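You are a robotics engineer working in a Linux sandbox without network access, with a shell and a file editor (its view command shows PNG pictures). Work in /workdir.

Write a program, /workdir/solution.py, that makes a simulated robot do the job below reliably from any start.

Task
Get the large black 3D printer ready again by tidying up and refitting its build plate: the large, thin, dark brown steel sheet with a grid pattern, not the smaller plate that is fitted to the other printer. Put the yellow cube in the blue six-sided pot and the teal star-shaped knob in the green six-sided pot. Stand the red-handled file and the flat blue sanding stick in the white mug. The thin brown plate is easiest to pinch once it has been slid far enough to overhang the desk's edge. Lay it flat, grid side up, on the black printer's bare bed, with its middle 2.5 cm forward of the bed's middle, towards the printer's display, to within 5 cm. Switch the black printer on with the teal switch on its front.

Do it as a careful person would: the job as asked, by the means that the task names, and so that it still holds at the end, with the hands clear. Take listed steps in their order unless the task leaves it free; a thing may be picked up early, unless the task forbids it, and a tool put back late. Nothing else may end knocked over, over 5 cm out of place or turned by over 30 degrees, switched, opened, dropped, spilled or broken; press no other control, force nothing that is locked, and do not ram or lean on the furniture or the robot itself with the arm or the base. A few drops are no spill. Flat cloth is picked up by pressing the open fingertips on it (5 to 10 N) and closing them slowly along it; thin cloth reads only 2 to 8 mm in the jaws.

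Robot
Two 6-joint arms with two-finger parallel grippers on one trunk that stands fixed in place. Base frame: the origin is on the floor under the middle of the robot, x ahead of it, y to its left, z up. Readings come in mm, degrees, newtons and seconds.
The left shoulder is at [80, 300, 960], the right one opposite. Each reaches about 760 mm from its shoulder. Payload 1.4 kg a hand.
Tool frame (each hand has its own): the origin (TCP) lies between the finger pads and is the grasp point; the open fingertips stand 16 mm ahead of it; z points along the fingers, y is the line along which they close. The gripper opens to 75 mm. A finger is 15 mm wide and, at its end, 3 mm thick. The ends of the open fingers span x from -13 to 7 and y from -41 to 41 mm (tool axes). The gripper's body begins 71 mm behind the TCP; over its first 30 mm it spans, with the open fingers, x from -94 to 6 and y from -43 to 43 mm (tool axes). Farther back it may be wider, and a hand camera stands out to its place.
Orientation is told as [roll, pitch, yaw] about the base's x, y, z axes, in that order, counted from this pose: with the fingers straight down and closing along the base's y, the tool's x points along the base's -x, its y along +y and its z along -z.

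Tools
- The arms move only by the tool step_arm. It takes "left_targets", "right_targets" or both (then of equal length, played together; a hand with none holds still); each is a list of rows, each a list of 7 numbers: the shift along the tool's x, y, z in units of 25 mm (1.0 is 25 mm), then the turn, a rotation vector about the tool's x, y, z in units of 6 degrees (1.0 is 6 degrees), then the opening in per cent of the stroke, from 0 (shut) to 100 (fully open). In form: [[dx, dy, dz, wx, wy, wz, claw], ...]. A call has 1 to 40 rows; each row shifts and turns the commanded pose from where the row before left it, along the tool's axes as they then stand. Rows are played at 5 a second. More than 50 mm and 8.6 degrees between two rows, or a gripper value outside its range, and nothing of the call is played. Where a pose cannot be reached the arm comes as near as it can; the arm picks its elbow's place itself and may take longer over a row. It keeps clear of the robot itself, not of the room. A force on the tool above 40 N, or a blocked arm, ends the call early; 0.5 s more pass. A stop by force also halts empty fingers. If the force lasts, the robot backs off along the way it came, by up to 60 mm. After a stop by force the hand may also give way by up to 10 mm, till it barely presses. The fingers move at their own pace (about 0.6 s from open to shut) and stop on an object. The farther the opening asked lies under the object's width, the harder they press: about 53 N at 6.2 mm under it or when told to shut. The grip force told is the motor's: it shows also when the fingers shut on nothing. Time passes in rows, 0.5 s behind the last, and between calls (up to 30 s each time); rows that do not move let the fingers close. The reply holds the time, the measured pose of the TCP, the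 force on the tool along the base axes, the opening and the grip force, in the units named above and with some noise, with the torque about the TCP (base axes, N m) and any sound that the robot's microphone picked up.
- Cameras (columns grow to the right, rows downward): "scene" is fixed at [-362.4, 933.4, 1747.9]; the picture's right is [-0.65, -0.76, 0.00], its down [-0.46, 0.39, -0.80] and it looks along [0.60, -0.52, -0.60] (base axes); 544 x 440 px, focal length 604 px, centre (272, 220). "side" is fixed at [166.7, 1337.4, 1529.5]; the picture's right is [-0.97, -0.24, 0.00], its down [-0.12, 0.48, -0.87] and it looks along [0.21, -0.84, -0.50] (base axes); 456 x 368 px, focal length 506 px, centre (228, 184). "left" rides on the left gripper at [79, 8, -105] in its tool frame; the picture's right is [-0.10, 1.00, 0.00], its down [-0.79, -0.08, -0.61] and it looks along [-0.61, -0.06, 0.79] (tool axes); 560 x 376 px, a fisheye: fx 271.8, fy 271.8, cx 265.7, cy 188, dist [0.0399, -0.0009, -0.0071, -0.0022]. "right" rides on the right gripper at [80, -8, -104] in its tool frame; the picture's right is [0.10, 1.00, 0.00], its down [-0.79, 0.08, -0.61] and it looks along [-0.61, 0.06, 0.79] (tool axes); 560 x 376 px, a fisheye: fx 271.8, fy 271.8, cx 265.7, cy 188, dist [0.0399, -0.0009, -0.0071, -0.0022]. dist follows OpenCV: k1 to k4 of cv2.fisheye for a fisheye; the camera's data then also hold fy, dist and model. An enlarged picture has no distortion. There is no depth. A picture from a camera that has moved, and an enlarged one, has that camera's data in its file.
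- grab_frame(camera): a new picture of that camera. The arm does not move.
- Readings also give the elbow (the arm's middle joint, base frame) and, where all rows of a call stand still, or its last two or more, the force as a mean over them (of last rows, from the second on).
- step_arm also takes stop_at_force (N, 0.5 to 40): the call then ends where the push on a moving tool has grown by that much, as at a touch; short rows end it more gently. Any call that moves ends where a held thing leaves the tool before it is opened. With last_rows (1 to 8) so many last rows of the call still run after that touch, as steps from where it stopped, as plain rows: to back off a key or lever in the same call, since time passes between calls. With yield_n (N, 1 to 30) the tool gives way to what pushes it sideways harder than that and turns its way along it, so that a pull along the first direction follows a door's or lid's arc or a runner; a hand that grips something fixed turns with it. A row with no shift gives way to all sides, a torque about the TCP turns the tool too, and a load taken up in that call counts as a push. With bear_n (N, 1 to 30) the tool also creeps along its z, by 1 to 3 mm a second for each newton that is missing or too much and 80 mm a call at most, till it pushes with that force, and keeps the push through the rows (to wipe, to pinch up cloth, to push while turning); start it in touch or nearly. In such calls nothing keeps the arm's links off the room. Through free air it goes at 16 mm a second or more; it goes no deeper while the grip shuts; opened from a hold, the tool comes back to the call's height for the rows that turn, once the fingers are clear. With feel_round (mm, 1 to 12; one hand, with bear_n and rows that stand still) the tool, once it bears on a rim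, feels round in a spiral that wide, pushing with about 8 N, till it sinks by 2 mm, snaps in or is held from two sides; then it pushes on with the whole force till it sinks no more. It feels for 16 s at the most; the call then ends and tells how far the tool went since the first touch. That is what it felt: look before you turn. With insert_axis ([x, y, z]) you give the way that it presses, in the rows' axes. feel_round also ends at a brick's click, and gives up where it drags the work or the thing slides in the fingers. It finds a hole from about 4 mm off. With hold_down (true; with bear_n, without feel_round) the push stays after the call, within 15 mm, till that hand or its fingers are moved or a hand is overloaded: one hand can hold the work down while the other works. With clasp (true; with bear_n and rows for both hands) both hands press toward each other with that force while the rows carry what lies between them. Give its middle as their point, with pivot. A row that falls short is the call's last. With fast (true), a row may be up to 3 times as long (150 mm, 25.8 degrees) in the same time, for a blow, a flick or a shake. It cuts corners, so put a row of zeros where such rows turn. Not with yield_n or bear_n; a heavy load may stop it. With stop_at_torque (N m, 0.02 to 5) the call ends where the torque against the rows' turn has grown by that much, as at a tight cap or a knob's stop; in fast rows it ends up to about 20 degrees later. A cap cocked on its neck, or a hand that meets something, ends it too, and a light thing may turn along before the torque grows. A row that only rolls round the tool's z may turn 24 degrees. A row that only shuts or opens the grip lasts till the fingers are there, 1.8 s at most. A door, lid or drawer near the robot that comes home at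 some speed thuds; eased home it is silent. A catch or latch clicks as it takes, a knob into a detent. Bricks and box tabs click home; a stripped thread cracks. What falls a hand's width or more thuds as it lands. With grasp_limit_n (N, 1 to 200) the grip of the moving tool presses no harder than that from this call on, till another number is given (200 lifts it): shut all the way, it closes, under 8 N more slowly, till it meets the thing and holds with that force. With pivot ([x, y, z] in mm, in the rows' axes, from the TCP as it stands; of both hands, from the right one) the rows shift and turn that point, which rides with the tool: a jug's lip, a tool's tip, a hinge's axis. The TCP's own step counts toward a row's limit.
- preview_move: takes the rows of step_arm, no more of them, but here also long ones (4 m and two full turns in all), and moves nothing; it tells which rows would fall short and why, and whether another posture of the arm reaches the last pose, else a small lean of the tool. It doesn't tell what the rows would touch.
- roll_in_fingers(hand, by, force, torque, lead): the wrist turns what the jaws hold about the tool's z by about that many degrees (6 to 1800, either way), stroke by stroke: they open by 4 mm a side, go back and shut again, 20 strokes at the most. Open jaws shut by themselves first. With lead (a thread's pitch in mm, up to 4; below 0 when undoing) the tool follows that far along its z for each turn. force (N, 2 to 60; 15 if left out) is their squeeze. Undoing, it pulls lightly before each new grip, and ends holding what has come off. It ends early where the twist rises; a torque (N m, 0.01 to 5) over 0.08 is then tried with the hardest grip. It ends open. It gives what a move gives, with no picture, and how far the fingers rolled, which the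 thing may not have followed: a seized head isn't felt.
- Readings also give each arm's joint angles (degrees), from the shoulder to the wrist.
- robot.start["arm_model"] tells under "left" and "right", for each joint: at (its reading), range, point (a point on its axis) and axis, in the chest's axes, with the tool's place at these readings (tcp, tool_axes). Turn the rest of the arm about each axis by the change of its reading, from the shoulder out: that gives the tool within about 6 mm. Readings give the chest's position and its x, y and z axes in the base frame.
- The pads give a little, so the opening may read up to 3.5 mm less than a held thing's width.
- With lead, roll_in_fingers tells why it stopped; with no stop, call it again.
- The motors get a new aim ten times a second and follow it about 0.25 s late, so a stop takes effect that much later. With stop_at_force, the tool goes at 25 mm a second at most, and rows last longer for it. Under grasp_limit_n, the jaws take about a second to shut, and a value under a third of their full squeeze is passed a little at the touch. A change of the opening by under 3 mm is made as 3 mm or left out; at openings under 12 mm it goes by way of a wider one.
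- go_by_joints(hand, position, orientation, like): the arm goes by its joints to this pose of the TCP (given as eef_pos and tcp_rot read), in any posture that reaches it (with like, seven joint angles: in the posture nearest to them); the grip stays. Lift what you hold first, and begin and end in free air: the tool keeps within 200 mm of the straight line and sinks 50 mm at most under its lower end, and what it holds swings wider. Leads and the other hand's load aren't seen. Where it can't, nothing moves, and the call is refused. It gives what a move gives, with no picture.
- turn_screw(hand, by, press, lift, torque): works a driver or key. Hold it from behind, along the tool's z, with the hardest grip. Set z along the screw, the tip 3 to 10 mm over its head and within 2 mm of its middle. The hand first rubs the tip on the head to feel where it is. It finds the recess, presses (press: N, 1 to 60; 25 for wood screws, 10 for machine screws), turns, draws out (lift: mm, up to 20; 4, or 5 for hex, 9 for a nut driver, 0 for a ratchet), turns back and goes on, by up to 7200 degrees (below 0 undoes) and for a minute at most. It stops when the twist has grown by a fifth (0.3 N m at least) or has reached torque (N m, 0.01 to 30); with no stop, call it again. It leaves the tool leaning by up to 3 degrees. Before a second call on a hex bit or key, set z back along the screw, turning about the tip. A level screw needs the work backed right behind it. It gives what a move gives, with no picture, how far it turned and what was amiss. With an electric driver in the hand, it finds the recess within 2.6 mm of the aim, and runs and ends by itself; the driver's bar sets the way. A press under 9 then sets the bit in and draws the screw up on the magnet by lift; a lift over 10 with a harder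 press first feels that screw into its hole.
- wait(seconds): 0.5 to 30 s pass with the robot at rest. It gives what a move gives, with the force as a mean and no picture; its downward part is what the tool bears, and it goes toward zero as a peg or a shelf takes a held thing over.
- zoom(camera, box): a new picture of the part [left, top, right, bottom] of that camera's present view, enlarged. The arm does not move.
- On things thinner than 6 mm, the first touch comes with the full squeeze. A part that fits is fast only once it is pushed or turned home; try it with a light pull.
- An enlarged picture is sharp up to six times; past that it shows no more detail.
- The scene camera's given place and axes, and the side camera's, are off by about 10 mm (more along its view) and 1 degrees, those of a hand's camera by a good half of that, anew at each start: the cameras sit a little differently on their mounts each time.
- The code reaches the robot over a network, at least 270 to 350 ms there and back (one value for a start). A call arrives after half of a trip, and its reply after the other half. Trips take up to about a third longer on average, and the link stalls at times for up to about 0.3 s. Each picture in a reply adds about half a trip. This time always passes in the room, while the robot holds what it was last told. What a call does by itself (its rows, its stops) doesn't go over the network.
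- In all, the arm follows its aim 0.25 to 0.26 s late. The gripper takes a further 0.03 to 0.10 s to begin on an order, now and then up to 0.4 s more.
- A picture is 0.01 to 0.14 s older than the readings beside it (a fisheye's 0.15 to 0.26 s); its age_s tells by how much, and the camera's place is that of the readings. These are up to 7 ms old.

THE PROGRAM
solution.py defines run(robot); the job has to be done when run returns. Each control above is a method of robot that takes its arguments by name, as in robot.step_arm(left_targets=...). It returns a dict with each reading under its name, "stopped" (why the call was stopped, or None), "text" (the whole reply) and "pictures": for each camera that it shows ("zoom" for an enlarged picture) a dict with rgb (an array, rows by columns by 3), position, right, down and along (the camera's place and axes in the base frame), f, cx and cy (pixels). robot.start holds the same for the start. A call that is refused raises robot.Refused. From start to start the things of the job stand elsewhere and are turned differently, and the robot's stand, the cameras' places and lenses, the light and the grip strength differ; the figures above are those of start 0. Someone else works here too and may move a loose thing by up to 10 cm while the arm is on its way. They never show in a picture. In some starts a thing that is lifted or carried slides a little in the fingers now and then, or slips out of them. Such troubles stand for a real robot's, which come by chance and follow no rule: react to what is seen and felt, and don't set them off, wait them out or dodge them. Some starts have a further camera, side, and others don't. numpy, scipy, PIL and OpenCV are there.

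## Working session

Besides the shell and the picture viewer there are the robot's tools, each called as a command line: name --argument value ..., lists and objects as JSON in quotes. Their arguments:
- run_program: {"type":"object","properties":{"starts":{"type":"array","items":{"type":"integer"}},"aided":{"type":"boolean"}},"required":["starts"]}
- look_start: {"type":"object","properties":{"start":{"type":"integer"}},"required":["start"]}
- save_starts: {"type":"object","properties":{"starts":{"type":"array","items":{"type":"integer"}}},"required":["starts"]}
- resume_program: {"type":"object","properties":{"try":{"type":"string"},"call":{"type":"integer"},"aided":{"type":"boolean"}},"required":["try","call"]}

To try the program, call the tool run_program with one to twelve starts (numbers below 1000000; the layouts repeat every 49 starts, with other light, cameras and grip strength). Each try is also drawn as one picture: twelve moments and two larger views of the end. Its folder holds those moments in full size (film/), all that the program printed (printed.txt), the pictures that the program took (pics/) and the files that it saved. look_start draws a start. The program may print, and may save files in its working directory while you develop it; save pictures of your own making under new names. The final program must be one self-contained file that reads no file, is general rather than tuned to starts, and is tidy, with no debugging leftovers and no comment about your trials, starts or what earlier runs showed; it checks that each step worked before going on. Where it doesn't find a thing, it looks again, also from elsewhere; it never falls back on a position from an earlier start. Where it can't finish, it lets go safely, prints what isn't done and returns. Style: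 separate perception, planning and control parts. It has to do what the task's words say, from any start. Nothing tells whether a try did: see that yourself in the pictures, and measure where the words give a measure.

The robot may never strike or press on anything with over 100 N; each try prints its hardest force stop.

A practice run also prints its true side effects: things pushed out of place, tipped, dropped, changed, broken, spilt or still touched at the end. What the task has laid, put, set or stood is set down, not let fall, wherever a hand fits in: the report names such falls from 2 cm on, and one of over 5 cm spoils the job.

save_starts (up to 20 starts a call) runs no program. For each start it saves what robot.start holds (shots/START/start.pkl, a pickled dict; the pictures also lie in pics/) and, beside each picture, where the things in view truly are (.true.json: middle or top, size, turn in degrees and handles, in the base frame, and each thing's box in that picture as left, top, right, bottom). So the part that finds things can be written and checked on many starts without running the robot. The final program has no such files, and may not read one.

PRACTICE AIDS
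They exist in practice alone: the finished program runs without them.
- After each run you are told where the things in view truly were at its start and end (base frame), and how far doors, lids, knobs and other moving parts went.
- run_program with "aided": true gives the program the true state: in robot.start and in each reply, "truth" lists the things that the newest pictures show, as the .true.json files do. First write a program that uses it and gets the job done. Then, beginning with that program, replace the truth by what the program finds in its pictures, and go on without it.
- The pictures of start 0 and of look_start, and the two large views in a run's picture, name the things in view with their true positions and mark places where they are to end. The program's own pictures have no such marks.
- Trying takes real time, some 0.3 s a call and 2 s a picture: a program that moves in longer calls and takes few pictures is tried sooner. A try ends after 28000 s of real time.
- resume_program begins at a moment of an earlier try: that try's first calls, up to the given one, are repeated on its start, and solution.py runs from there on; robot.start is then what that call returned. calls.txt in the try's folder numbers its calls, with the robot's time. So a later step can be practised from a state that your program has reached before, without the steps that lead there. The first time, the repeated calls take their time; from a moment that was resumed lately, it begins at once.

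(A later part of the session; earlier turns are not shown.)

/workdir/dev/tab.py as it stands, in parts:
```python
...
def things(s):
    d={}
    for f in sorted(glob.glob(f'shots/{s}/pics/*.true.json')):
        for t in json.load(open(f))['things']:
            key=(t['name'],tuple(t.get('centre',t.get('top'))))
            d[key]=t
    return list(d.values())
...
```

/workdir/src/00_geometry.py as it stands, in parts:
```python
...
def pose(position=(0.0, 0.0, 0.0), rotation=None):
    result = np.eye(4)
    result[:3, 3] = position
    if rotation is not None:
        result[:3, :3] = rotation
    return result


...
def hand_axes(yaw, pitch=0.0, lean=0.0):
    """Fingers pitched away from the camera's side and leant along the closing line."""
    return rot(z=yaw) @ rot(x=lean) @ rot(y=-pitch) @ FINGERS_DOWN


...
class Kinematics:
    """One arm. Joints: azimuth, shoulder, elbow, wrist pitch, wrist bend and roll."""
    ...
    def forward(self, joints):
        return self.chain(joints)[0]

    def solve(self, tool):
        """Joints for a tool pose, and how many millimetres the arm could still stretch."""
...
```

```bash
cd /workdir && ls . src dev runs && cat src/00_geometry.py && cat dev/lib0.py && cat dev/tab.py
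```

```text
.:
dev
pics
runs
shots
solution.py
src
start0
v

dev:
cam.py
col.py
e1.py
e2.py
e3.py
fing.py
fit1.py
fit2.py
fr.py
kin.py
lib0.py
mont.py
mountstat.py
pr.py
tab.py

runs:
004_start0
005_start0
005_start8
006_start0

src:
00_geometry.py
"""Tidy a 3D printer's build plate, lay it on the printer's bed and switch the printer on.

Units are millimetres and degrees; poses are 4 x 4 matrices in the robot's base frame.
Parts: geometry and known shapes, perception, planning, control, and the job itself.
"""
import itertools
import math
from dataclasses import dataclass, replace

import cv2
import numpy as np
from scipy.ndimage import map_coordinates
from scipy.optimize import least_squares

# ======================================================================================
# Geometry
# ======================================================================================

UP = np.array([0.0, 0.0, 1.0])
FINGERS_DOWN = np.diag([-1.0, 1.0, -1.0])


def rot(x=0.0, y=0.0, z=0.0):
    """Rotation matrix of a rotation vector."""
    return cv2.Rodrigues(np.radians([x, y, z], dtype=float))[0]


def rotvec(matrix):
    return np.degrees(cv2.Rodrigues(np.ascontiguousarray(matrix[:3, :3]))[0].ravel())


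def pose(position=(0.0, 0.0, 0.0), rotation=None):
    result = np.eye(4)
    result[:3, 3] = position
    if rotation is not None:
        result[:3, :3] = rotation
    return result


def inverse(frame):
    back = frame[:3, :3].T
    return pose(-back @ frame[:3, 3], back)


def apply(frame, points):
    return np.asarray(points, float) @ frame[:3, :3].T + frame[:3, 3]


def shifted(frame, by):
    return pose(frame[:3, 3] + by, frame[:3, :3])


def nudge(six):
    """Small pose from three shifts and a rotation vector."""
    return pose(six[:3], rot(*six[3:]))


def difference(start, end):
    """The six numbers that nudge start onto end, in start's axes."""
    step = inverse(start) @ end
    return np.r_[step[:3, 3], rotvec(step)]


def between(start, end, part):
    turn = rotvec(start[:3, :3].T @ end[:3, :3])
    return pose(start[:3, 3] + part * (end[:3, 3] - start[:3, 3]), start[:3, :3] @ rot(*(part * turn)))


def hand_axes(yaw, pitch=0.0, lean=0.0):
    """Fingers pitched away from the camera's side and leant along the closing line."""
    return rot(z=yaw) @ rot(x=lean) @ rot(y=-pitch) @ FINGERS_DOWN


def heading(vector):
    return math.degrees(math.atan2(vector[1], vector[0]))


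def wrap(angle, period=360.0):
    return (angle + period / 2) % period - period / 2


def box_points(xs, ys, zs):
    return np.array(list(itertools.product(xs, ys, zs)), float)


def ring(radius, height, sides, centre=(0.0, 0.0)):
    angles = np.arange(sides) * 2 * np.pi / sides
    return np.c_[centre[0] + radius * np.cos(angles), centre[1] + radius * np.sin(angles),
                 np.full(sides, float(height))]


class Kinematics:
    """One arm. Joints: azimuth, shoulder, elbow, wrist pitch, wrist bend and roll."""

    SHOULDER_OUT, UPPER_ARM, FOREARM, ELBOW_KINK = 20.0, 264.0, 252.3, 13.7
    WRIST_LINK, HAND_LENGTH, TCP_OFFSET = 74.0, 166.2, 44.2
    LOW = np.array([-140.0, -88.0, 2.0, -88.0, -88.0, -118.0])
    HIGH = np.array([140.0, 118.0, 175.0, 88.0, 88.0, 118.0])

    def __init__(self, root):
        self.root = np.asarray(root, float)

    def chain(self, joints):
        """Tool pose; elbow, wrist and hand joints; the axis of the wrist's bend."""
        azimuth, shoulder, elbow, pitch, bend, roll = np.radians(joints)
        out = np.array([math.cos(azimuth), math.sin(azimuth), 0.0])
        across = np.array([-out[1], out[0], 0.0])

        def along(angle):
            return math.sin(angle) * out + math.cos(angle) * UP

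        link = shoulder + elbow + pitch
        at_elbow = self.root + self.SHOULDER_OUT * out + self.UPPER_ARM * along(shoulder)
        at_wrist = at_elbow + self.FOREARM * along(shoulder + elbow - math.radians(self.ELBOW_KINK))
        at_hand = at_wrist + self.WRIST_LINK * along(link)
        z = math.cos(bend) * along(link) + math.sin(bend) * across
        x0 = along(link + math.pi / 2)
        y0 = math.cos(bend) * across - math.sin(bend) * along(link)
        x = math.cos(roll) * x0 + math.sin(roll) * y0
        y = math.cos(roll) * y0 - math.sin(roll) * x0
        tool = pose(at_hand + self.HAND_LENGTH * z + self.TCP_OFFSET * x, np.array([x, y, z]).T)
        return tool, (at_elbow, at_wrist, at_hand), x0

    def forward(self, joints):
        return self.chain(joints)[0]

    def solve(self, tool):
        """Joints for a tool pose, and how many millimetres the arm could still stretch."""
        x, y, z = tool[:3, :3].T
        hand = tool[:3, 3] - self.TCP_OFFSET * x - self.HAND_LENGTH * z - self.root
        azimuth = math.atan2(hand[1], hand[0])
        cos, sin = math.cos(azimuth), math.sin(azimuth)
        bend = math.asin(max(-1.0, min(1.0, z[1] * cos - z[0] * sin)))
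        link = math.atan2(z[0] * cos + z[1] * sin, z[2]) % (2 * math.pi)
        out = math.hypot(hand[0], hand[1]) - self.SHOULDER_OUT - self.WRIST_LINK * math.sin(link)
        up = hand[2] - self.WRIST_LINK * math.cos(link)
        span, a, b = math.hypot(out, up), self.UPPER_ARM, self.FOREARM
        fold = math.acos(max(-1.0, min(1.0, (span * span - a * a - b * b) / (2 * a * b))))
        shoulder = math.atan2(out, up) - math.atan2(b * math.sin(fold), a + b * math.cos(fold))
        elbow = fold + math.radians(self.ELBOW_KINK)
        x0 = np.array([cos * math.cos(link), sin * math.cos(link), -math.sin(link)])
        roll = math.atan2(-(y @ x0), x @ x0)
        return np.degrees([azimuth, shoulder, elbow, link - shoulder - elbow, bend, roll]), a + b - span

    def margin(self, joints, stretch):
        """Room left to the joints' ends and to the stretched arm; below zero is out of reach."""
        return min((joints - self.LOW).min(), (self.HIGH - joints).min(), stretch / 2)

    def gravity_torques(self, joints):
        """Rough torque of the arm's own weight on the three pitch joints, in N m."""
        azimuth = math.radians(joints[0])
        out = np.array([math.cos(azimuth), math.sin(azimuth), 0.0])
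        tool, (elbow, wrist, hand), _ = self.chain(joints)
        e, w, h, t = ((p - self.root) @ out - self.SHOULDER_OUT for p in (elbow, wrist, hand, tool[:3, 3]))
        masses = np.array([1.3, 1.0, 0.85, 0.7])
        places = np.array([e / 2, (e + w) / 2, h, (h + t) / 2])
        return 9.8e-3 * np.array([masses @ places, masses[1:] @ (places[1:] - e), masses[2:] @ (places[2:] - w)])


import numpy as np, cv2, pickle, time
from scipy.spatial.transform import Rotation as Rot
np.set_printoptions(precision=2,suppress=True,linewidth=200)
DOWN=np.diag([-1.,1.,-1.])
def rpy2R(r): return Rot.from_euler('xyz',r,degrees=True).as_matrix()@DOWN
def R2rpy(R): return Rot.from_matrix(R@DOWN).as_euler('xyz',degrees=True)
def rv(v): return Rot.from_rotvec(np.asarray(v,float),degrees=True).as_matrix()
def logR(R): return Rot.from_matrix(R).as_rotvec(degrees=True)
def pose(r,h): return np.array(r[h+'_eef_pos'],float), rpy2R(r[h+'_tcp_rot'])
def rows_to(p0,R0,p1,R1,claw,mm=25.,deg=6.,n=None):
    w=logR(R0.T@R1); d=p1-p0
    if n is None: n=max(1,int(np.ceil(max(np.linalg.norm(d)/mm,np.linalg.norm(w)/deg))))
    rows=[];R=R0
    for i in range(n):
        rows.append(list(R.T@d/n/25)+list(w/n/6)+[claw]); R=R@rv(w/n)
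    return [[float(x) for x in r] for r in rows]
def brief(r,h): return f"t={r['time']:.1f} {h} p={np.array(r[h+'_eef_pos'])} r={np.array(r[h+'_tcp_rot'])} F={np.array(r[h+'_force'])} M={np.array(r[h+'_moment'])} w={r[h+'_grip_width']} g={r[h+'_grasp_force']} stop={r['stopped']}"
import pickle, json, glob, os, numpy as np
def things(s):
    d={}
    for f in sorted(glob.glob(f'shots/{s}/pics/*.true.json')):
        for t in json.load(open(f))['things']:
            key=(t['name'],tuple(t.get('centre',t.get('top'))))
            d[key]=t
    return list(d.values())
if __name__=='__main__':
  for s in range(60):
    if not os.path.exists(f'shots/{s}'): continue
    st=pickle.load(open(f'shots/{s}/start.pkl','rb'))
    T=things(s)
    o=f'{s:2d} {"S" if "side" in st["pictures"] else "-"} '
    for n,sh in [('build plate','pl'),('test cube','cu'),('printed star knob','kn'),('hand file','fi'),('sanding stick','st'),('printed plant pot','pot'),('mug','mug'),('portal printer bed compartment','bed'),('portal printer power switch','sw')]:
        for t in T:
            if t['name']==n:
                c=t.get('centre',t.get('top'))
                o+=f'{sh}({c[0]:.0f},{c[1]:.0f}'+(f',{c[2]:.0f}' if sh in('pl','bed') else '')+(f'|{t["yaw"]:.0f}' if 'yaw' in t else '')+') '
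    print(o)
```

```bash
cd /workdir && python3 dev/tab.py | head -70; cat dev/cam.py; cat dev/mont.py
```

```text
 0 S pl(438,173,746|-90) cu(505,253|-90) kn(505,183|-90) fi(385,198|-90) st(440,203|-90) pot(388,392|-175) pot(485,533|-100) mug(690,475|-96) bed(678,-290,885|-90) sw(405,-158) 
 1 S pl(488,45,746|-90) cu(555,125|-90) kn(555,55|-90) fi(435,70|-90) st(490,75|-90) pot(474,350|8) pot(428,254|-145) mug(631,331|-40) bed(728,-290,885|-90) sw(455,-158) 
 2 S pl(488,253,746|-90) cu(555,333|-90) kn(555,263|-90) fi(435,278|-90) st(490,283|-90) pot(400,531|-152) pot(506,465|77) mug(701,562|3) bed(728,-240,885|-90) sw(455,-108) 
 3 S pl(488,69,746|-90) cu(555,149|-90) kn(555,79|-90) fi(435,94|-90) st(490,99|-90) pot(408,331|-54) pot(525,426|-151) mug(705,314|152) bed(728,-490,885|-90) sw(455,-358) 
 4 S pl(538,125,746|-90) cu(605,205|-90) kn(605,135|-90) fi(485,150|-90) st(540,155|-90) pot(478,446|81) pot(594,432|-177) mug(715,459|-77) bed(778,-240,885|-90) sw(505,-108) 
 5 S pl(488,271,746|-90) cu(555,351|-90) kn(555,281|-90) fi(435,296|-90) st(490,301|-90) pot(436,563|44) pot(551,481|-156) mug(711,385|41) bed(728,-290,885|-90) sw(455,-158) 
 6 S pl(538,142,746|-90) cu(605,222|-90) kn(605,152|-90) fi(485,167|-90) st(540,172|-90) pot(480,347|-75) pot(548,472|130) mug(727,446|7) bed(778,-340,885|-90) sw(505,-208) 
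 7 S pl(488,256,746|-90) cu(555,336|-90) kn(555,266|-90) fi(435,281|-90) st(490,286|-90) pot(398,598|-114) pot(561,478|92) mug(744,442|23) bed(728,-340,885|-90) sw(455,-208) 
 8 S pl(488,232,746|-90) cu(555,312|-90) kn(555,242|-90) fi(435,257|-90) st(490,262|-90) pot(511,469|-107) pot(457,575|50) mug(761,406|33) bed(728,-290,885|-90) sw(455,-158) 
 9 S pl(438,88,746|-90) cu(505,168|-90) kn(505,98|-90) fi(385,113|-90) st(440,118|-90) pot(412,432|130) pot(536,365|-107) mug(693,357|-71) bed(678,-290,885|-90) sw(405,-158) 
10 S pl(538,288,746|-90) cu(605,368|-90) kn(605,298|-90) fi(485,313|-90) st(540,318|-90) pot(538,496|78) pot(537,613|43) mug(739,566|-5) bed(778,-290,885|-90) sw(505,-158) 
11 S pl(438,203,746|-90) cu(505,283|-90) kn(505,213|-90) fi(385,228|-90) st(440,233|-90) pot(345,474|0) pot(436,453|7) mug(671,507|4) bed(678,-290,885|-90) sw(405,-158) 
12 S pl(519,30,746|-90) cu(586,110|-90) kn(586,40|-90) fi(466,55|-90) st(521,60|-90) pot(413,360|-18) pot(563,280|-128) mug(798,212|-156) bed(728,-390,885|-90) sw(455,-258) 
13 S pl(488,95,746|-90) cu(555,175|-90) kn(555,105|-90) fi(435,120|-90) st(490,125|-90) pot(410,340|142) pot(596,342|172) mug(749,291|112) bed(728,-290,885|-90) sw(455,-158) 
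14 S pl(488,223,746|-90) cu(555,303|-90) kn(555,233|-90) fi(435,248|-90) st(490,253|-90) pot(408,560|54) pot(513,544|127) mug(667,472|167) bed(728,-290,885|-90) sw(455,-158) 
15 S pl(438,238,746|-90) cu(505,318|-90) kn(505,248|-90) fi(385,263|-90) st(440,268|-90) pot(357,443|93) pot(476,512|167) mug(682,406|14) bed(678,-290,885|-90) sw(405,-158) 
16 S pl(438,215,746|-90) cu(505,295|-90) kn(505,225|-90) fi(385,240|-90) st(440,245|-90) pot(382,472|110) pot(472,482|-83) mug(606,452|-63) bed(678,-340,885|-90) sw(405,-208) 
17 S pl(438,220,746|-90) cu(505,300|-90) kn(505,230|-90) fi(385,245|-90) st(440,250|-90) pot(356,433|107) pot(490,512|-86) mug(605,579|125) bed(678,-290,885|-90) sw(405,-158) 
18 S pl(438,197,746|-90) cu(505,277|-90) kn(505,207|-90) fi(385,222|-90) st(440,227|-90) pot(356,530|-42) pot(465,479|148) mug(682,381|-81) bed(678,-340,885|-90) sw(405,-208) 
19 S pl(388,101,746|-90) cu(455,181|-90) kn(455,111|-90) fi(335,126|-90) st(390,131|-90) pot(432,307|80) pot(465,433|-80) mug(638,427|22) bed(628,-490,885|-90) sw(355,-358) 
20 S pl(538,227,746|-90) cu(605,307|-90) kn(605,237|-90) fi(485,252|-90) st(540,257|-90) pot(456,469|-78) pot(637,532|34) mug(766,333|23) bed(778,-240,885|-90) sw(505,-108) 
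21 S pl(530,130,746|-90) cu(597,210|-90) kn(597,140|-90) fi(477,155|-90) st(532,160|-90) pot(411,373|-166) pot(534,451|-149) mug(747,317|71) bed(728,-290,885|-90) sw(455,-158) 
22 S pl(438,288,746|-90) cu(505,368|-90) kn(505,298|-90) fi(385,313|-90) st(440,318|-90) pot(359,572|111) pot(479,587|-133) mug(695,438|-153) bed(678,-290,885|-90) sw(405,-158) 
23 S pl(488,236,746|-90) cu(555,316|-90) kn(555,246|-90) fi(435,261|-90) st(490,266|-90) pot(410,490|9) pot(519,443|94) mug(677,482|150) bed(728,-340,885|-90) sw(455,-208) 
24 S pl(438,247,746|-90) cu(505,327|-90) kn(505,257|-90) fi(385,272|-90) st(440,277|-90) pot(354,554|-29) pot(499,553|-22) mug(634,508|-74) bed(678,-290,885|-90) sw(405,-158) 
25 S pl(438,114,746|-90) cu(505,194|-90) kn(505,124|-90) fi(385,139|-90) st(440,144|-90) pot(372,399|18) pot(477,367|150) mug(697,447|113) bed(678,-440,885|-90) sw(405,-308) 
26 S pl(488,49,746|-90) cu(555,129|-90) kn(555,59|-90) fi(435,74|-90) st(490,79|-90) pot(404,294|178) pot(513,362|150) mug(763,323|-159) bed(728,-490,885|-90) sw(455,-358) 
27 S pl(488,203,746|-90) cu(555,283|-90) kn(555,213|-90) fi(435,228|-90) st(490,233|-90) pot(461,517|7) pot(587,531|174) mug(720,387|-2) bed(728,-340,885|-90) sw(455,-208) 
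28 S pl(488,219,746|-90) cu(555,299|-90) kn(555,229|-90) fi(435,244|-90) st(490,249|-90) pot(406,530|-174) pot(564,535|30) mug(770,423|-55) bed(728,-240,885|-90) sw(455,-108) 
29 S pl(438,237,746|-90) cu(505,317|-90) kn(505,247|-90) fi(385,262|-90) st(440,267|-90) pot(359,471|60) pot(477,527|14) mug(671,387|-18) bed(678,-290,885|-90) sw(405,-158) 
30 S pl(488,91,746|-90) cu(555,171|-90) kn(555,101|-90) fi(435,116|-90) st(490,121|-90) pot(453,423|-63) pot(599,380|-75) mug(803,340|73) bed(728,-240,885|-90) sw(455,-108) 
31 S pl(538,164,746|-90) cu(605,244|-90) kn(605,174|-90) fi(485,189|-90) st(540,194|-90) pot(487,466|138) pot(612,472|92) mug(827,318|-60) bed(778,-290,885|-90) sw(505,-158) 
32 S pl(488,141,746|-90) cu(555,221|-90) kn(555,151|-90) fi(435,166|-90) st(490,171|-90) pot(479,370|11) pot(510,482|130) mug(664,493|-1) bed(728,-340,885|-90) sw(455,-208) 
33 S pl(488,212,746|-90) cu(555,292|-90) kn(555,222|-90) fi(435,237|-90) st(490,242|-90) pot(395,506|130) pot(520,521|98) mug(669,543|-97) bed(728,-290,885|-90) sw(455,-158) 
34 S pl(538,7,746|-90) cu(605,87|-90) kn(605,17|-90) fi(485,32|-90) st(540,37|-90) pot(460,249|48) pot(563,324|90) mug(726,331|-158) bed(778,-340,885|-90) sw(505,-208) 
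35 S pl(488,131,746|-90) cu(555,211|-90) kn(555,141|-90) fi(435,156|-90) st(490,161|-90) pot(513,343|105) pot(479,449|117) mug(750,426|-49) bed(728,-390,885|-90) sw(455,-258) 
36 S pl(488,205,746|-90) cu(555,285|-90) kn(555,215|-90) fi(435,230|-90) st(490,235|-90) pot(446,507|-175) pot(569,559|-32) mug(731,558|64) bed(728,-290,885|-90) sw(455,-158) 
37 S pl(488,162,746|-90) cu(555,242|-90) kn(555,172|-90) fi(435,187|-90) st(490,192|-90) pot(395,403|98) pot(541,403|-158) mug(666,485|-179) bed(728,-290,885|-90) sw(455,-158) 
38 S pl(438,116,746|-90) cu(505,196|-90) kn(505,126|-90) fi(385,141|-90) st(440,146|-90) pot(342,378|-16) pot(450,476|44) mug(620,407|-96) bed(678,-440,885|-90) sw(405,-308) 
39 S pl(438,240,746|-90) cu(505,320|-90) kn(505,250|-90) fi(385,265|-90) st(440,270|-90) pot(353,516|-170) pot(472,548|-175) mug(682,364|-101) bed(678,-290,885|-90) sw(405,-158) 
40 S pl(488,84,746|-90) cu(555,164|-90) kn(555,94|-90) fi(435,109|-90) st(490,114|-90) pot(398,361|-135) pot(547,302|-13) mug(785,366|19) bed(728,-290,885|-90) sw(455,-158) 
41 S pl(438,122,746|-90) cu(505,202|-90) kn(505,132|-90) fi(385,147|-90) st(440,152|-90) pot(402,324|86) pot(481,416|179) mug(705,355|-170) bed(678,-340,885|-90) sw(405,-208) 
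42 S pl(488,251,746|-90) cu(555,331|-90) kn(555,261|-90) fi(435,276|-90) st(490,281|-90) pot(444,511|110) pot(530,471|-90) mug(665,532|-158) bed(728,-290,885|-90) sw(455,-158) 
43 S pl(438,176,746|-90) cu(505,256|-90) kn(505,186|-90) fi(385,201|-90) st(440,206|-90) pot(388,446|-33) pot(496,450|-91) mug(659,440|163) bed(678,-440,885|-90) sw(405,-308) 
44 S pl(571,130,746|-90) cu(638,210|-90) kn(638,140|-90) fi(518,155|-90) st(573,160|-90) pot(589,387|56) pot(710,441|92) mug(849,283|16) bed(778,-290,885|-90) sw(505,-158) 
45 S pl(488,240,746|-90) cu(555,320|-90) kn(555,250|-90) fi(435,265|-90) st(490,270|-90) pot(427,498|78) pot(519,595|0) mug(727,520|162) bed(728,-290,885|-90) sw(455,-158) 
46 S pl(438,127,746|-90) cu(505,207|-90) kn(505,137|-90) fi(385,152|-90) st(440,157|-90) pot(382,478|19) pot(490,438|-51) mug(724,375|77) bed(678,-440,885|-90) sw(405,-308) 
47 S pl(438,228,746|-90) cu(505,308|-90) kn(505,238|-90) fi(385,253|-90) st(440,258|-90) pot(356,442|67) pot(504,552|-121) mug(640,399|-78) bed(678,-290,885|-90) sw(405,-158) 
48 S pl(488,23,746|-90) cu(555,103|-90) kn(555,33|-90) fi(435,48|-90) st(490,53|-90) pot(440,261|71) pot(544,299|4) mug(745,206|69) bed(728,-340,885|-90) sw(455,-208) 
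49 S pl(438,173,746|-90) cu(505,253|-90) kn(505,183|-90) fi(385,198|-90) st(440,203|-90) pot(388,392|-175) pot(485,533|-100) mug(690,475|-96) bed(678,-290,885|-90) sw(405,-158) 
50 S pl(488,45,746|-90) cu(555,125|-90) kn(555,55|-90) fi(435,70|-90) st(490,75|-90) pot(474,350|8) pot(428,254|-145) mug(631,331|-40) bed(728,-290,885|-90) sw(455,-158) 
51 S pl(488,253,746|-90) cu(555,333|-90) kn(555,263|-90) fi(435,278|-90) st(490,283|-90) pot(400,531|-152) pot(506,465|77) mug(701,562|3) bed(728,-240,885|-90) sw(455,-108) 
52 S pl(488,69,746|-90) cu(555,149|-90) kn(555,79|-90) fi(435,94|-90) st(490,99|-90) pot(408,331|-54) pot(525,426|-151) mug(705,314|152) bed(728,-490,885|-90) 
53 S pl(538,125,746|-90) cu(605,205|-90) kn(605,135|-90) fi(485,150|-90) st(540,155|-90) pot(478,446|81) pot(594,432|-177) mug(715,459|-77) bed(778,-240,885|-90) sw(505,-108) 
54 S pl(488,271,746|-90) cu(555,351|-90) kn(555,281|-90) fi(435,296|-90) st(490,301|-90) pot(436,563|44) pot(551,481|-156) mug(711,385|41) bed(728,-290,885|-90) sw(455,-158) 
55 S pl(538,142,746|-90) cu(605,222|-90) kn(605,152|-90) fi(485,167|-90) st(540,172|-90) pot(480,347|-75) pot(548,472|130) mug(727,446|7) bed(778,-340,885|-90) sw(505,-208) 
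56 S pl(488,256,746|-90) cu(555,336|-90) kn(555,266|-90) fi(435,281|-90) st(490,286|-90) pot(398,598|-114) pot(561,478|92) mug(744,442|23) bed(728,-340,885|-90) sw(455,-208) 
57 S pl(488,232,746|-90) cu(555,312|-90) kn(555,242|-90) fi(435,257|-90) st(490,262|-90) pot(511,469|-107) pot(457,575|50) mug(761,406|33) bed(728,-290,885|-90) sw(455,-158) 
58 S pl(438,88,746|-90) cu(505,168|-90) kn(505,98|-90) fi(385,113|-90) st(440,118|-90) pot(412,432|130) pot(536,365|-107) mug(693,357|-71) bed(678,-290,885|-90) sw(405,-158) 
59 S pl(538,288,746|-90) cu(605,368|-90) kn(605,298|-90) fi(485,313|-90) st(540,318|-90) pot(538,496|78) pot(537,613|43) mug(739,566|-5) bed(778,-290,885|-90) sw(505,-158) 
import numpy as np, cv2, json
from scipy.spatial.transform import Rotation as Rot
class Cam:
    def __init__(s,d,rgb=None):
        s.p=np.array(d['position'],float)
        R=np.array([d['right'],d['down'],d['along']],float).T
        U,_,V=np.linalg.svd(R); s.R=U@V
        s.f=d['f'];s.cx=d['cx'];s.cy=d['cy'];s.k=np.array(d['dist']) if d.get('model')=='fisheye' else None
        s.rgb=d.get('rgb',rgb)
    def proj(s,P):
        q=(np.asarray(P,float)-s.p)@s.R
        if s.k is None: return np.stack([s.f*q[...,0]/q[...,2]+s.cx,s.f*q[...,1]/q[...,2]+s.cy],-1)
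        r=np.hypot(q[...,0],q[...,1])+1e-9; t=np.arctan2(r,q[...,2]); t2=t*t
        td=t*(1+t2*(s.k[0]+t2*(s.k[1]+t2*(s.k[2]+t2*s.k[3]))))
        td=np.where(t>1.4,9,td)
        return np.stack([s.f*td*q[...,0]/r+s.cx,s.f*td*q[...,1]/r+s.cy],-1)
    def ray(s,uv):
        uv=np.asarray(uv,float); x=(uv[...,0]-s.cx)/s.f;y=(uv[...,1]-s.cy)/s.f
        if s.k is None: d=np.stack([x,y,np.ones_like(x)],-1); d/=np.linalg.norm(d,axis=-1,keepdims=True)
        else:
            td=np.hypot(x,y)+1e-9;t=td.copy()
            for _ in range(8):
                t2=t*t;t=td/(1+t2*(s.k[0]+t2*(s.k[1]+t2*(s.k[2]+t2*s.k[3]))))
            d=np.stack([np.sin(t)*x/td,np.sin(t)*y/td,np.cos(t)],-1)
        return d@s.R.T
    def hit(s,uv,z):
        d=s.ray(uv); return s.p+d*((z-s.p[2])/d[...,2])[...,None]
    def bird(s,x0,x1,y0,y1,z,res=1.):
        X,Y=np.meshgrid(np.arange(x1,x0,-res),np.arange(y1,y0,-res),indexing='ij')
        uv=s.proj(np.stack([X,Y,np.full_like(X,z)],-1)).astype(np.float32)-0.5
        return cv2.remap(s.rgb,uv[...,0],uv[...,1],cv2.INTER_LINEAR)
def load(path):
    path=path.replace('.png','')
    return Cam(json.load(open(path+'.json')),cv2.imread(path+'.png')[...,::-1].copy())
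import sys, cv2, numpy as np
def mont(files, out, cols=3, scale=1.0, labels=None):
    ims=[cv2.imread(f) if isinstance(f,str) else f for f in files]
    ims=[cv2.resize(i,None,fx=scale,fy=scale,interpolation=cv2.INTER_CUBIC if scale>1 else cv2.INTER_AREA) for i in ims]
    h=max(i.shape[0] for i in ims); w=max(i.shape[1] for i in ims)
    rows=(len(ims)+cols-1)//cols
    M=np.zeros((rows*h,cols*w,3),np.uint8)
    for k,i in enumerate(ims):
        r,c=divmod(k,cols); M[r*h:r*h+i.shape[0],c*w:c*w+i.shape[1]]=i
        lab=labels[k] if labels else (files[k].split('/')[-1][:-4] if isinstance(files[k],str) else str(k))
        cv2.putText(M,str(lab),(c*w+3,r*h+14),cv2.FONT_HERSHEY_SIMPLEX,0.5,(0,255,255),1)
    cv2.imwrite(out,M)
if __name__=='__main__':
    mont(sys.argv[4:],sys.argv[1],int(sys.argv[2]),float(sys.argv[3]))
```

View /workdir/start0/pics/000_scene.png

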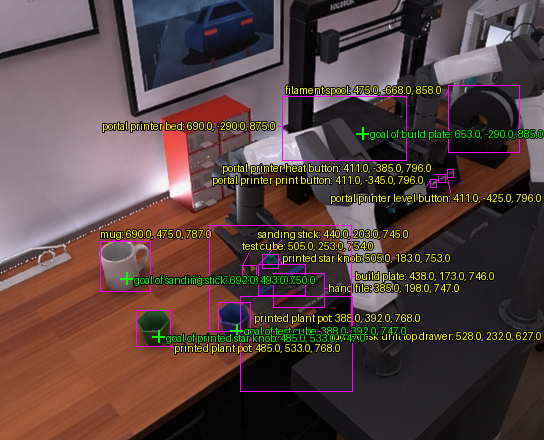

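```bash
cd /workdir && python3 -c "
import sys; sys.path.insert(0,'dev')
from tab import things
for t in things(0): print(t)
"; python3 - <<'E'
import sys,numpy as np
exec(open('/workdir/src/00_geometry.py').read())
k=Kinematics((60,300,960))
rng=np.random.default_rng(0)
bad=0
for i in range(2000):
    q=rng.uniform([-80,-20,30,-80,-70,-110],[80,90,150,80,70,110])
    T=k.forward(q); q2,s=k.solve(T)
    if np.abs(q-q2).max()>1e-3: bad+=1
print(bad)
print(k.forward([0.3,26.7,93.2,60.2,0.4,-0.3]))
print(k.solve(pose((396.7,299.5,885.6),hand_axes(0))))
E
```

```text
{'name': 'test cube', 'centre': [505.0, 253.0, 754.0], 'size': [25.0, 25.0, 25.0], 'yaw': -90.0, 'tilt': 0, 'foot_top_z': [741.0, 766.0], 'box': [197, 215, 209, 228]}
{'name': 'printed plant pot', 'centre': [388.0, 392.0, 768.0], 'size': [72.0, 62.0, 56.0], 'yaw': -175.0, 'tilt': 0, 'foot_top_z': [740.0, 796.0], 'box': [220, 237, 248, 271]}
{'name': 'printed star knob', 'centre': [505.0, 183.0, 753.0], 'size': [40.0, 38.0, 24.0], 'yaw': -90.0, 'tilt': 0, 'foot_top_z': [741.0, 765.0], 'box': [204, 203, 218, 215]}
{'name': 'printed plant pot', 'centre': [485.0, 533.0, 768.0], 'size': [72.0, 62.0, 56.0], 'yaw': -100.0, 'tilt': 0, 'foot_top_z': [740.0, 796.0], 'box': [161, 267, 190, 304]}
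{'name': 'hand file', 'centre': [385.0, 198.0, 747.0], 'size': [160.0, 14.0, 12.0], 'yaw': -90.0, 'tilt': 0, 'foot_top_z': [741.0, 753.0], 'box': [242, 203, 258, 236]}
{'name': 'mug', 'centre': [690.0, 475.0, 787.0], 'size': [116.0, 78.0, 95.0], 'yaw': -96.0, 'tilt': 0, 'foot_top_z': [740.0, 835.0], 'handles': [[685.0, 422.0, 795.0]], 'box': [77, 227, 116, 279]}
{'name': 'sanding stick', 'centre': [440.0, 203.0, 745.0], 'size': [140.0, 18.0, 7.0], 'yaw': -90.0, 'tilt': 0, 'foot_top_z': [741.0, 748.0], 'box': [222, 204, 239, 233]}
{'name': 'build plate', 'centre': [438.0, 173.0, 746.0], 'size': [300.0, 275.0, 12.0], 'yaw': -90.0, 'tilt': 0, 'foot_top_z': [740.0, 752.0], 'box': [170, 183, 285, 251]}
{'name': 'portal printer bed compartment', 'top': [678.0, -290.0, 885.0], 'size': [310.0, 274.0], 'yaw': -90.0}
{'name': 'portal printer power switch', 'centre': [405.0, -158.0, 794.0], 'handles': [[403.0, -158.0, 795.0]], 'moves': 'slides', 'axis': [0.0, -1.0, 0.0], 'now': 0.0, 'shut_open': [0.0, 14.0]}
{'name': 'portal printer print button', 'centre': [411.0, -345.0, 796.0], 'handles': [[408.0, -345.0, 798.0]], 'moves': 'slides', 'axis': [0.9, 0.0, -0.43], 'now': -0.0, 'shut_open': [0.0, 3.0]}
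{'name': 'portal printer heat button', 'centre': [411.0, -385.0, 796.0], 'handles': [[408.0, -385.0, 798.0]], 'moves': 'slides', 'axis': [0.9, 0.0, -0.43], 'now': -0.0, 'shut_open': [0.0, 3.0]}
{'name': 'portal printer level button', 'centre': [411.0, -425.0, 796.0], 'handles': [[408.0, -425.0, 798.0]], 'moves': 'slides', 'axis': [0.9, 0.0, -0.43], 'now': -0.0, 'shut_open': [0.0, 3.0]}
{'name': 'portal printer bed', 'centre': [690.0, -290.0, 875.0], 'handles': [[565.0, -290.0, 881.0]], 'moves': 'slides', 'axis': [-1.0, 0.0, 0.0], 'now': -70.0, 'shut_open': [-70.0, 90.0], 'box': [146, 84, 219, 117]}
{'name': 'middle desk unit top drawer', 'centre': [528.0, 232.0, 627.0], 'handles': [[306.0, 232.0, 663.0]], 'moves': 'slides', 'axis': [-1.0, 0.0, 0.0], 'now': 0.0, 'shut_open': [0.0, 400.0], 'box': [267, 240, 280, 270]}
{'name': 'filament spool', 'centre': [475.0, -668.0, 858.0], 'size': [200.0, 200.0, 62.0], 'yaw': -172.0, 'tilt': 90, 'foot_top_z': [758.0, 958.0], 'box': [250, 54, 297, 101]}
49
[[-9.99943711e-01 -1.04594643e-02 -1.78181554e-03  3.96274289e+02]
 [-1.04716489e-02  9.99920865e-01  6.97202635e-03  3.02689618e+02]
 [ 1.70875087e-03  6.99029244e-03 -9.99974108e-01  8.85340533e+02]
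 [ 0.00000000e+00  0.00000000e+00  0.00000000e+00  1.00000000e+00]]
(array([-7.52110089e-02,  2.66787205e+01,  9.31514415e+01,  6.01698380e+01,
        0.00000000e+00, -7.52110089e-02]), 119.13669999205524)
```

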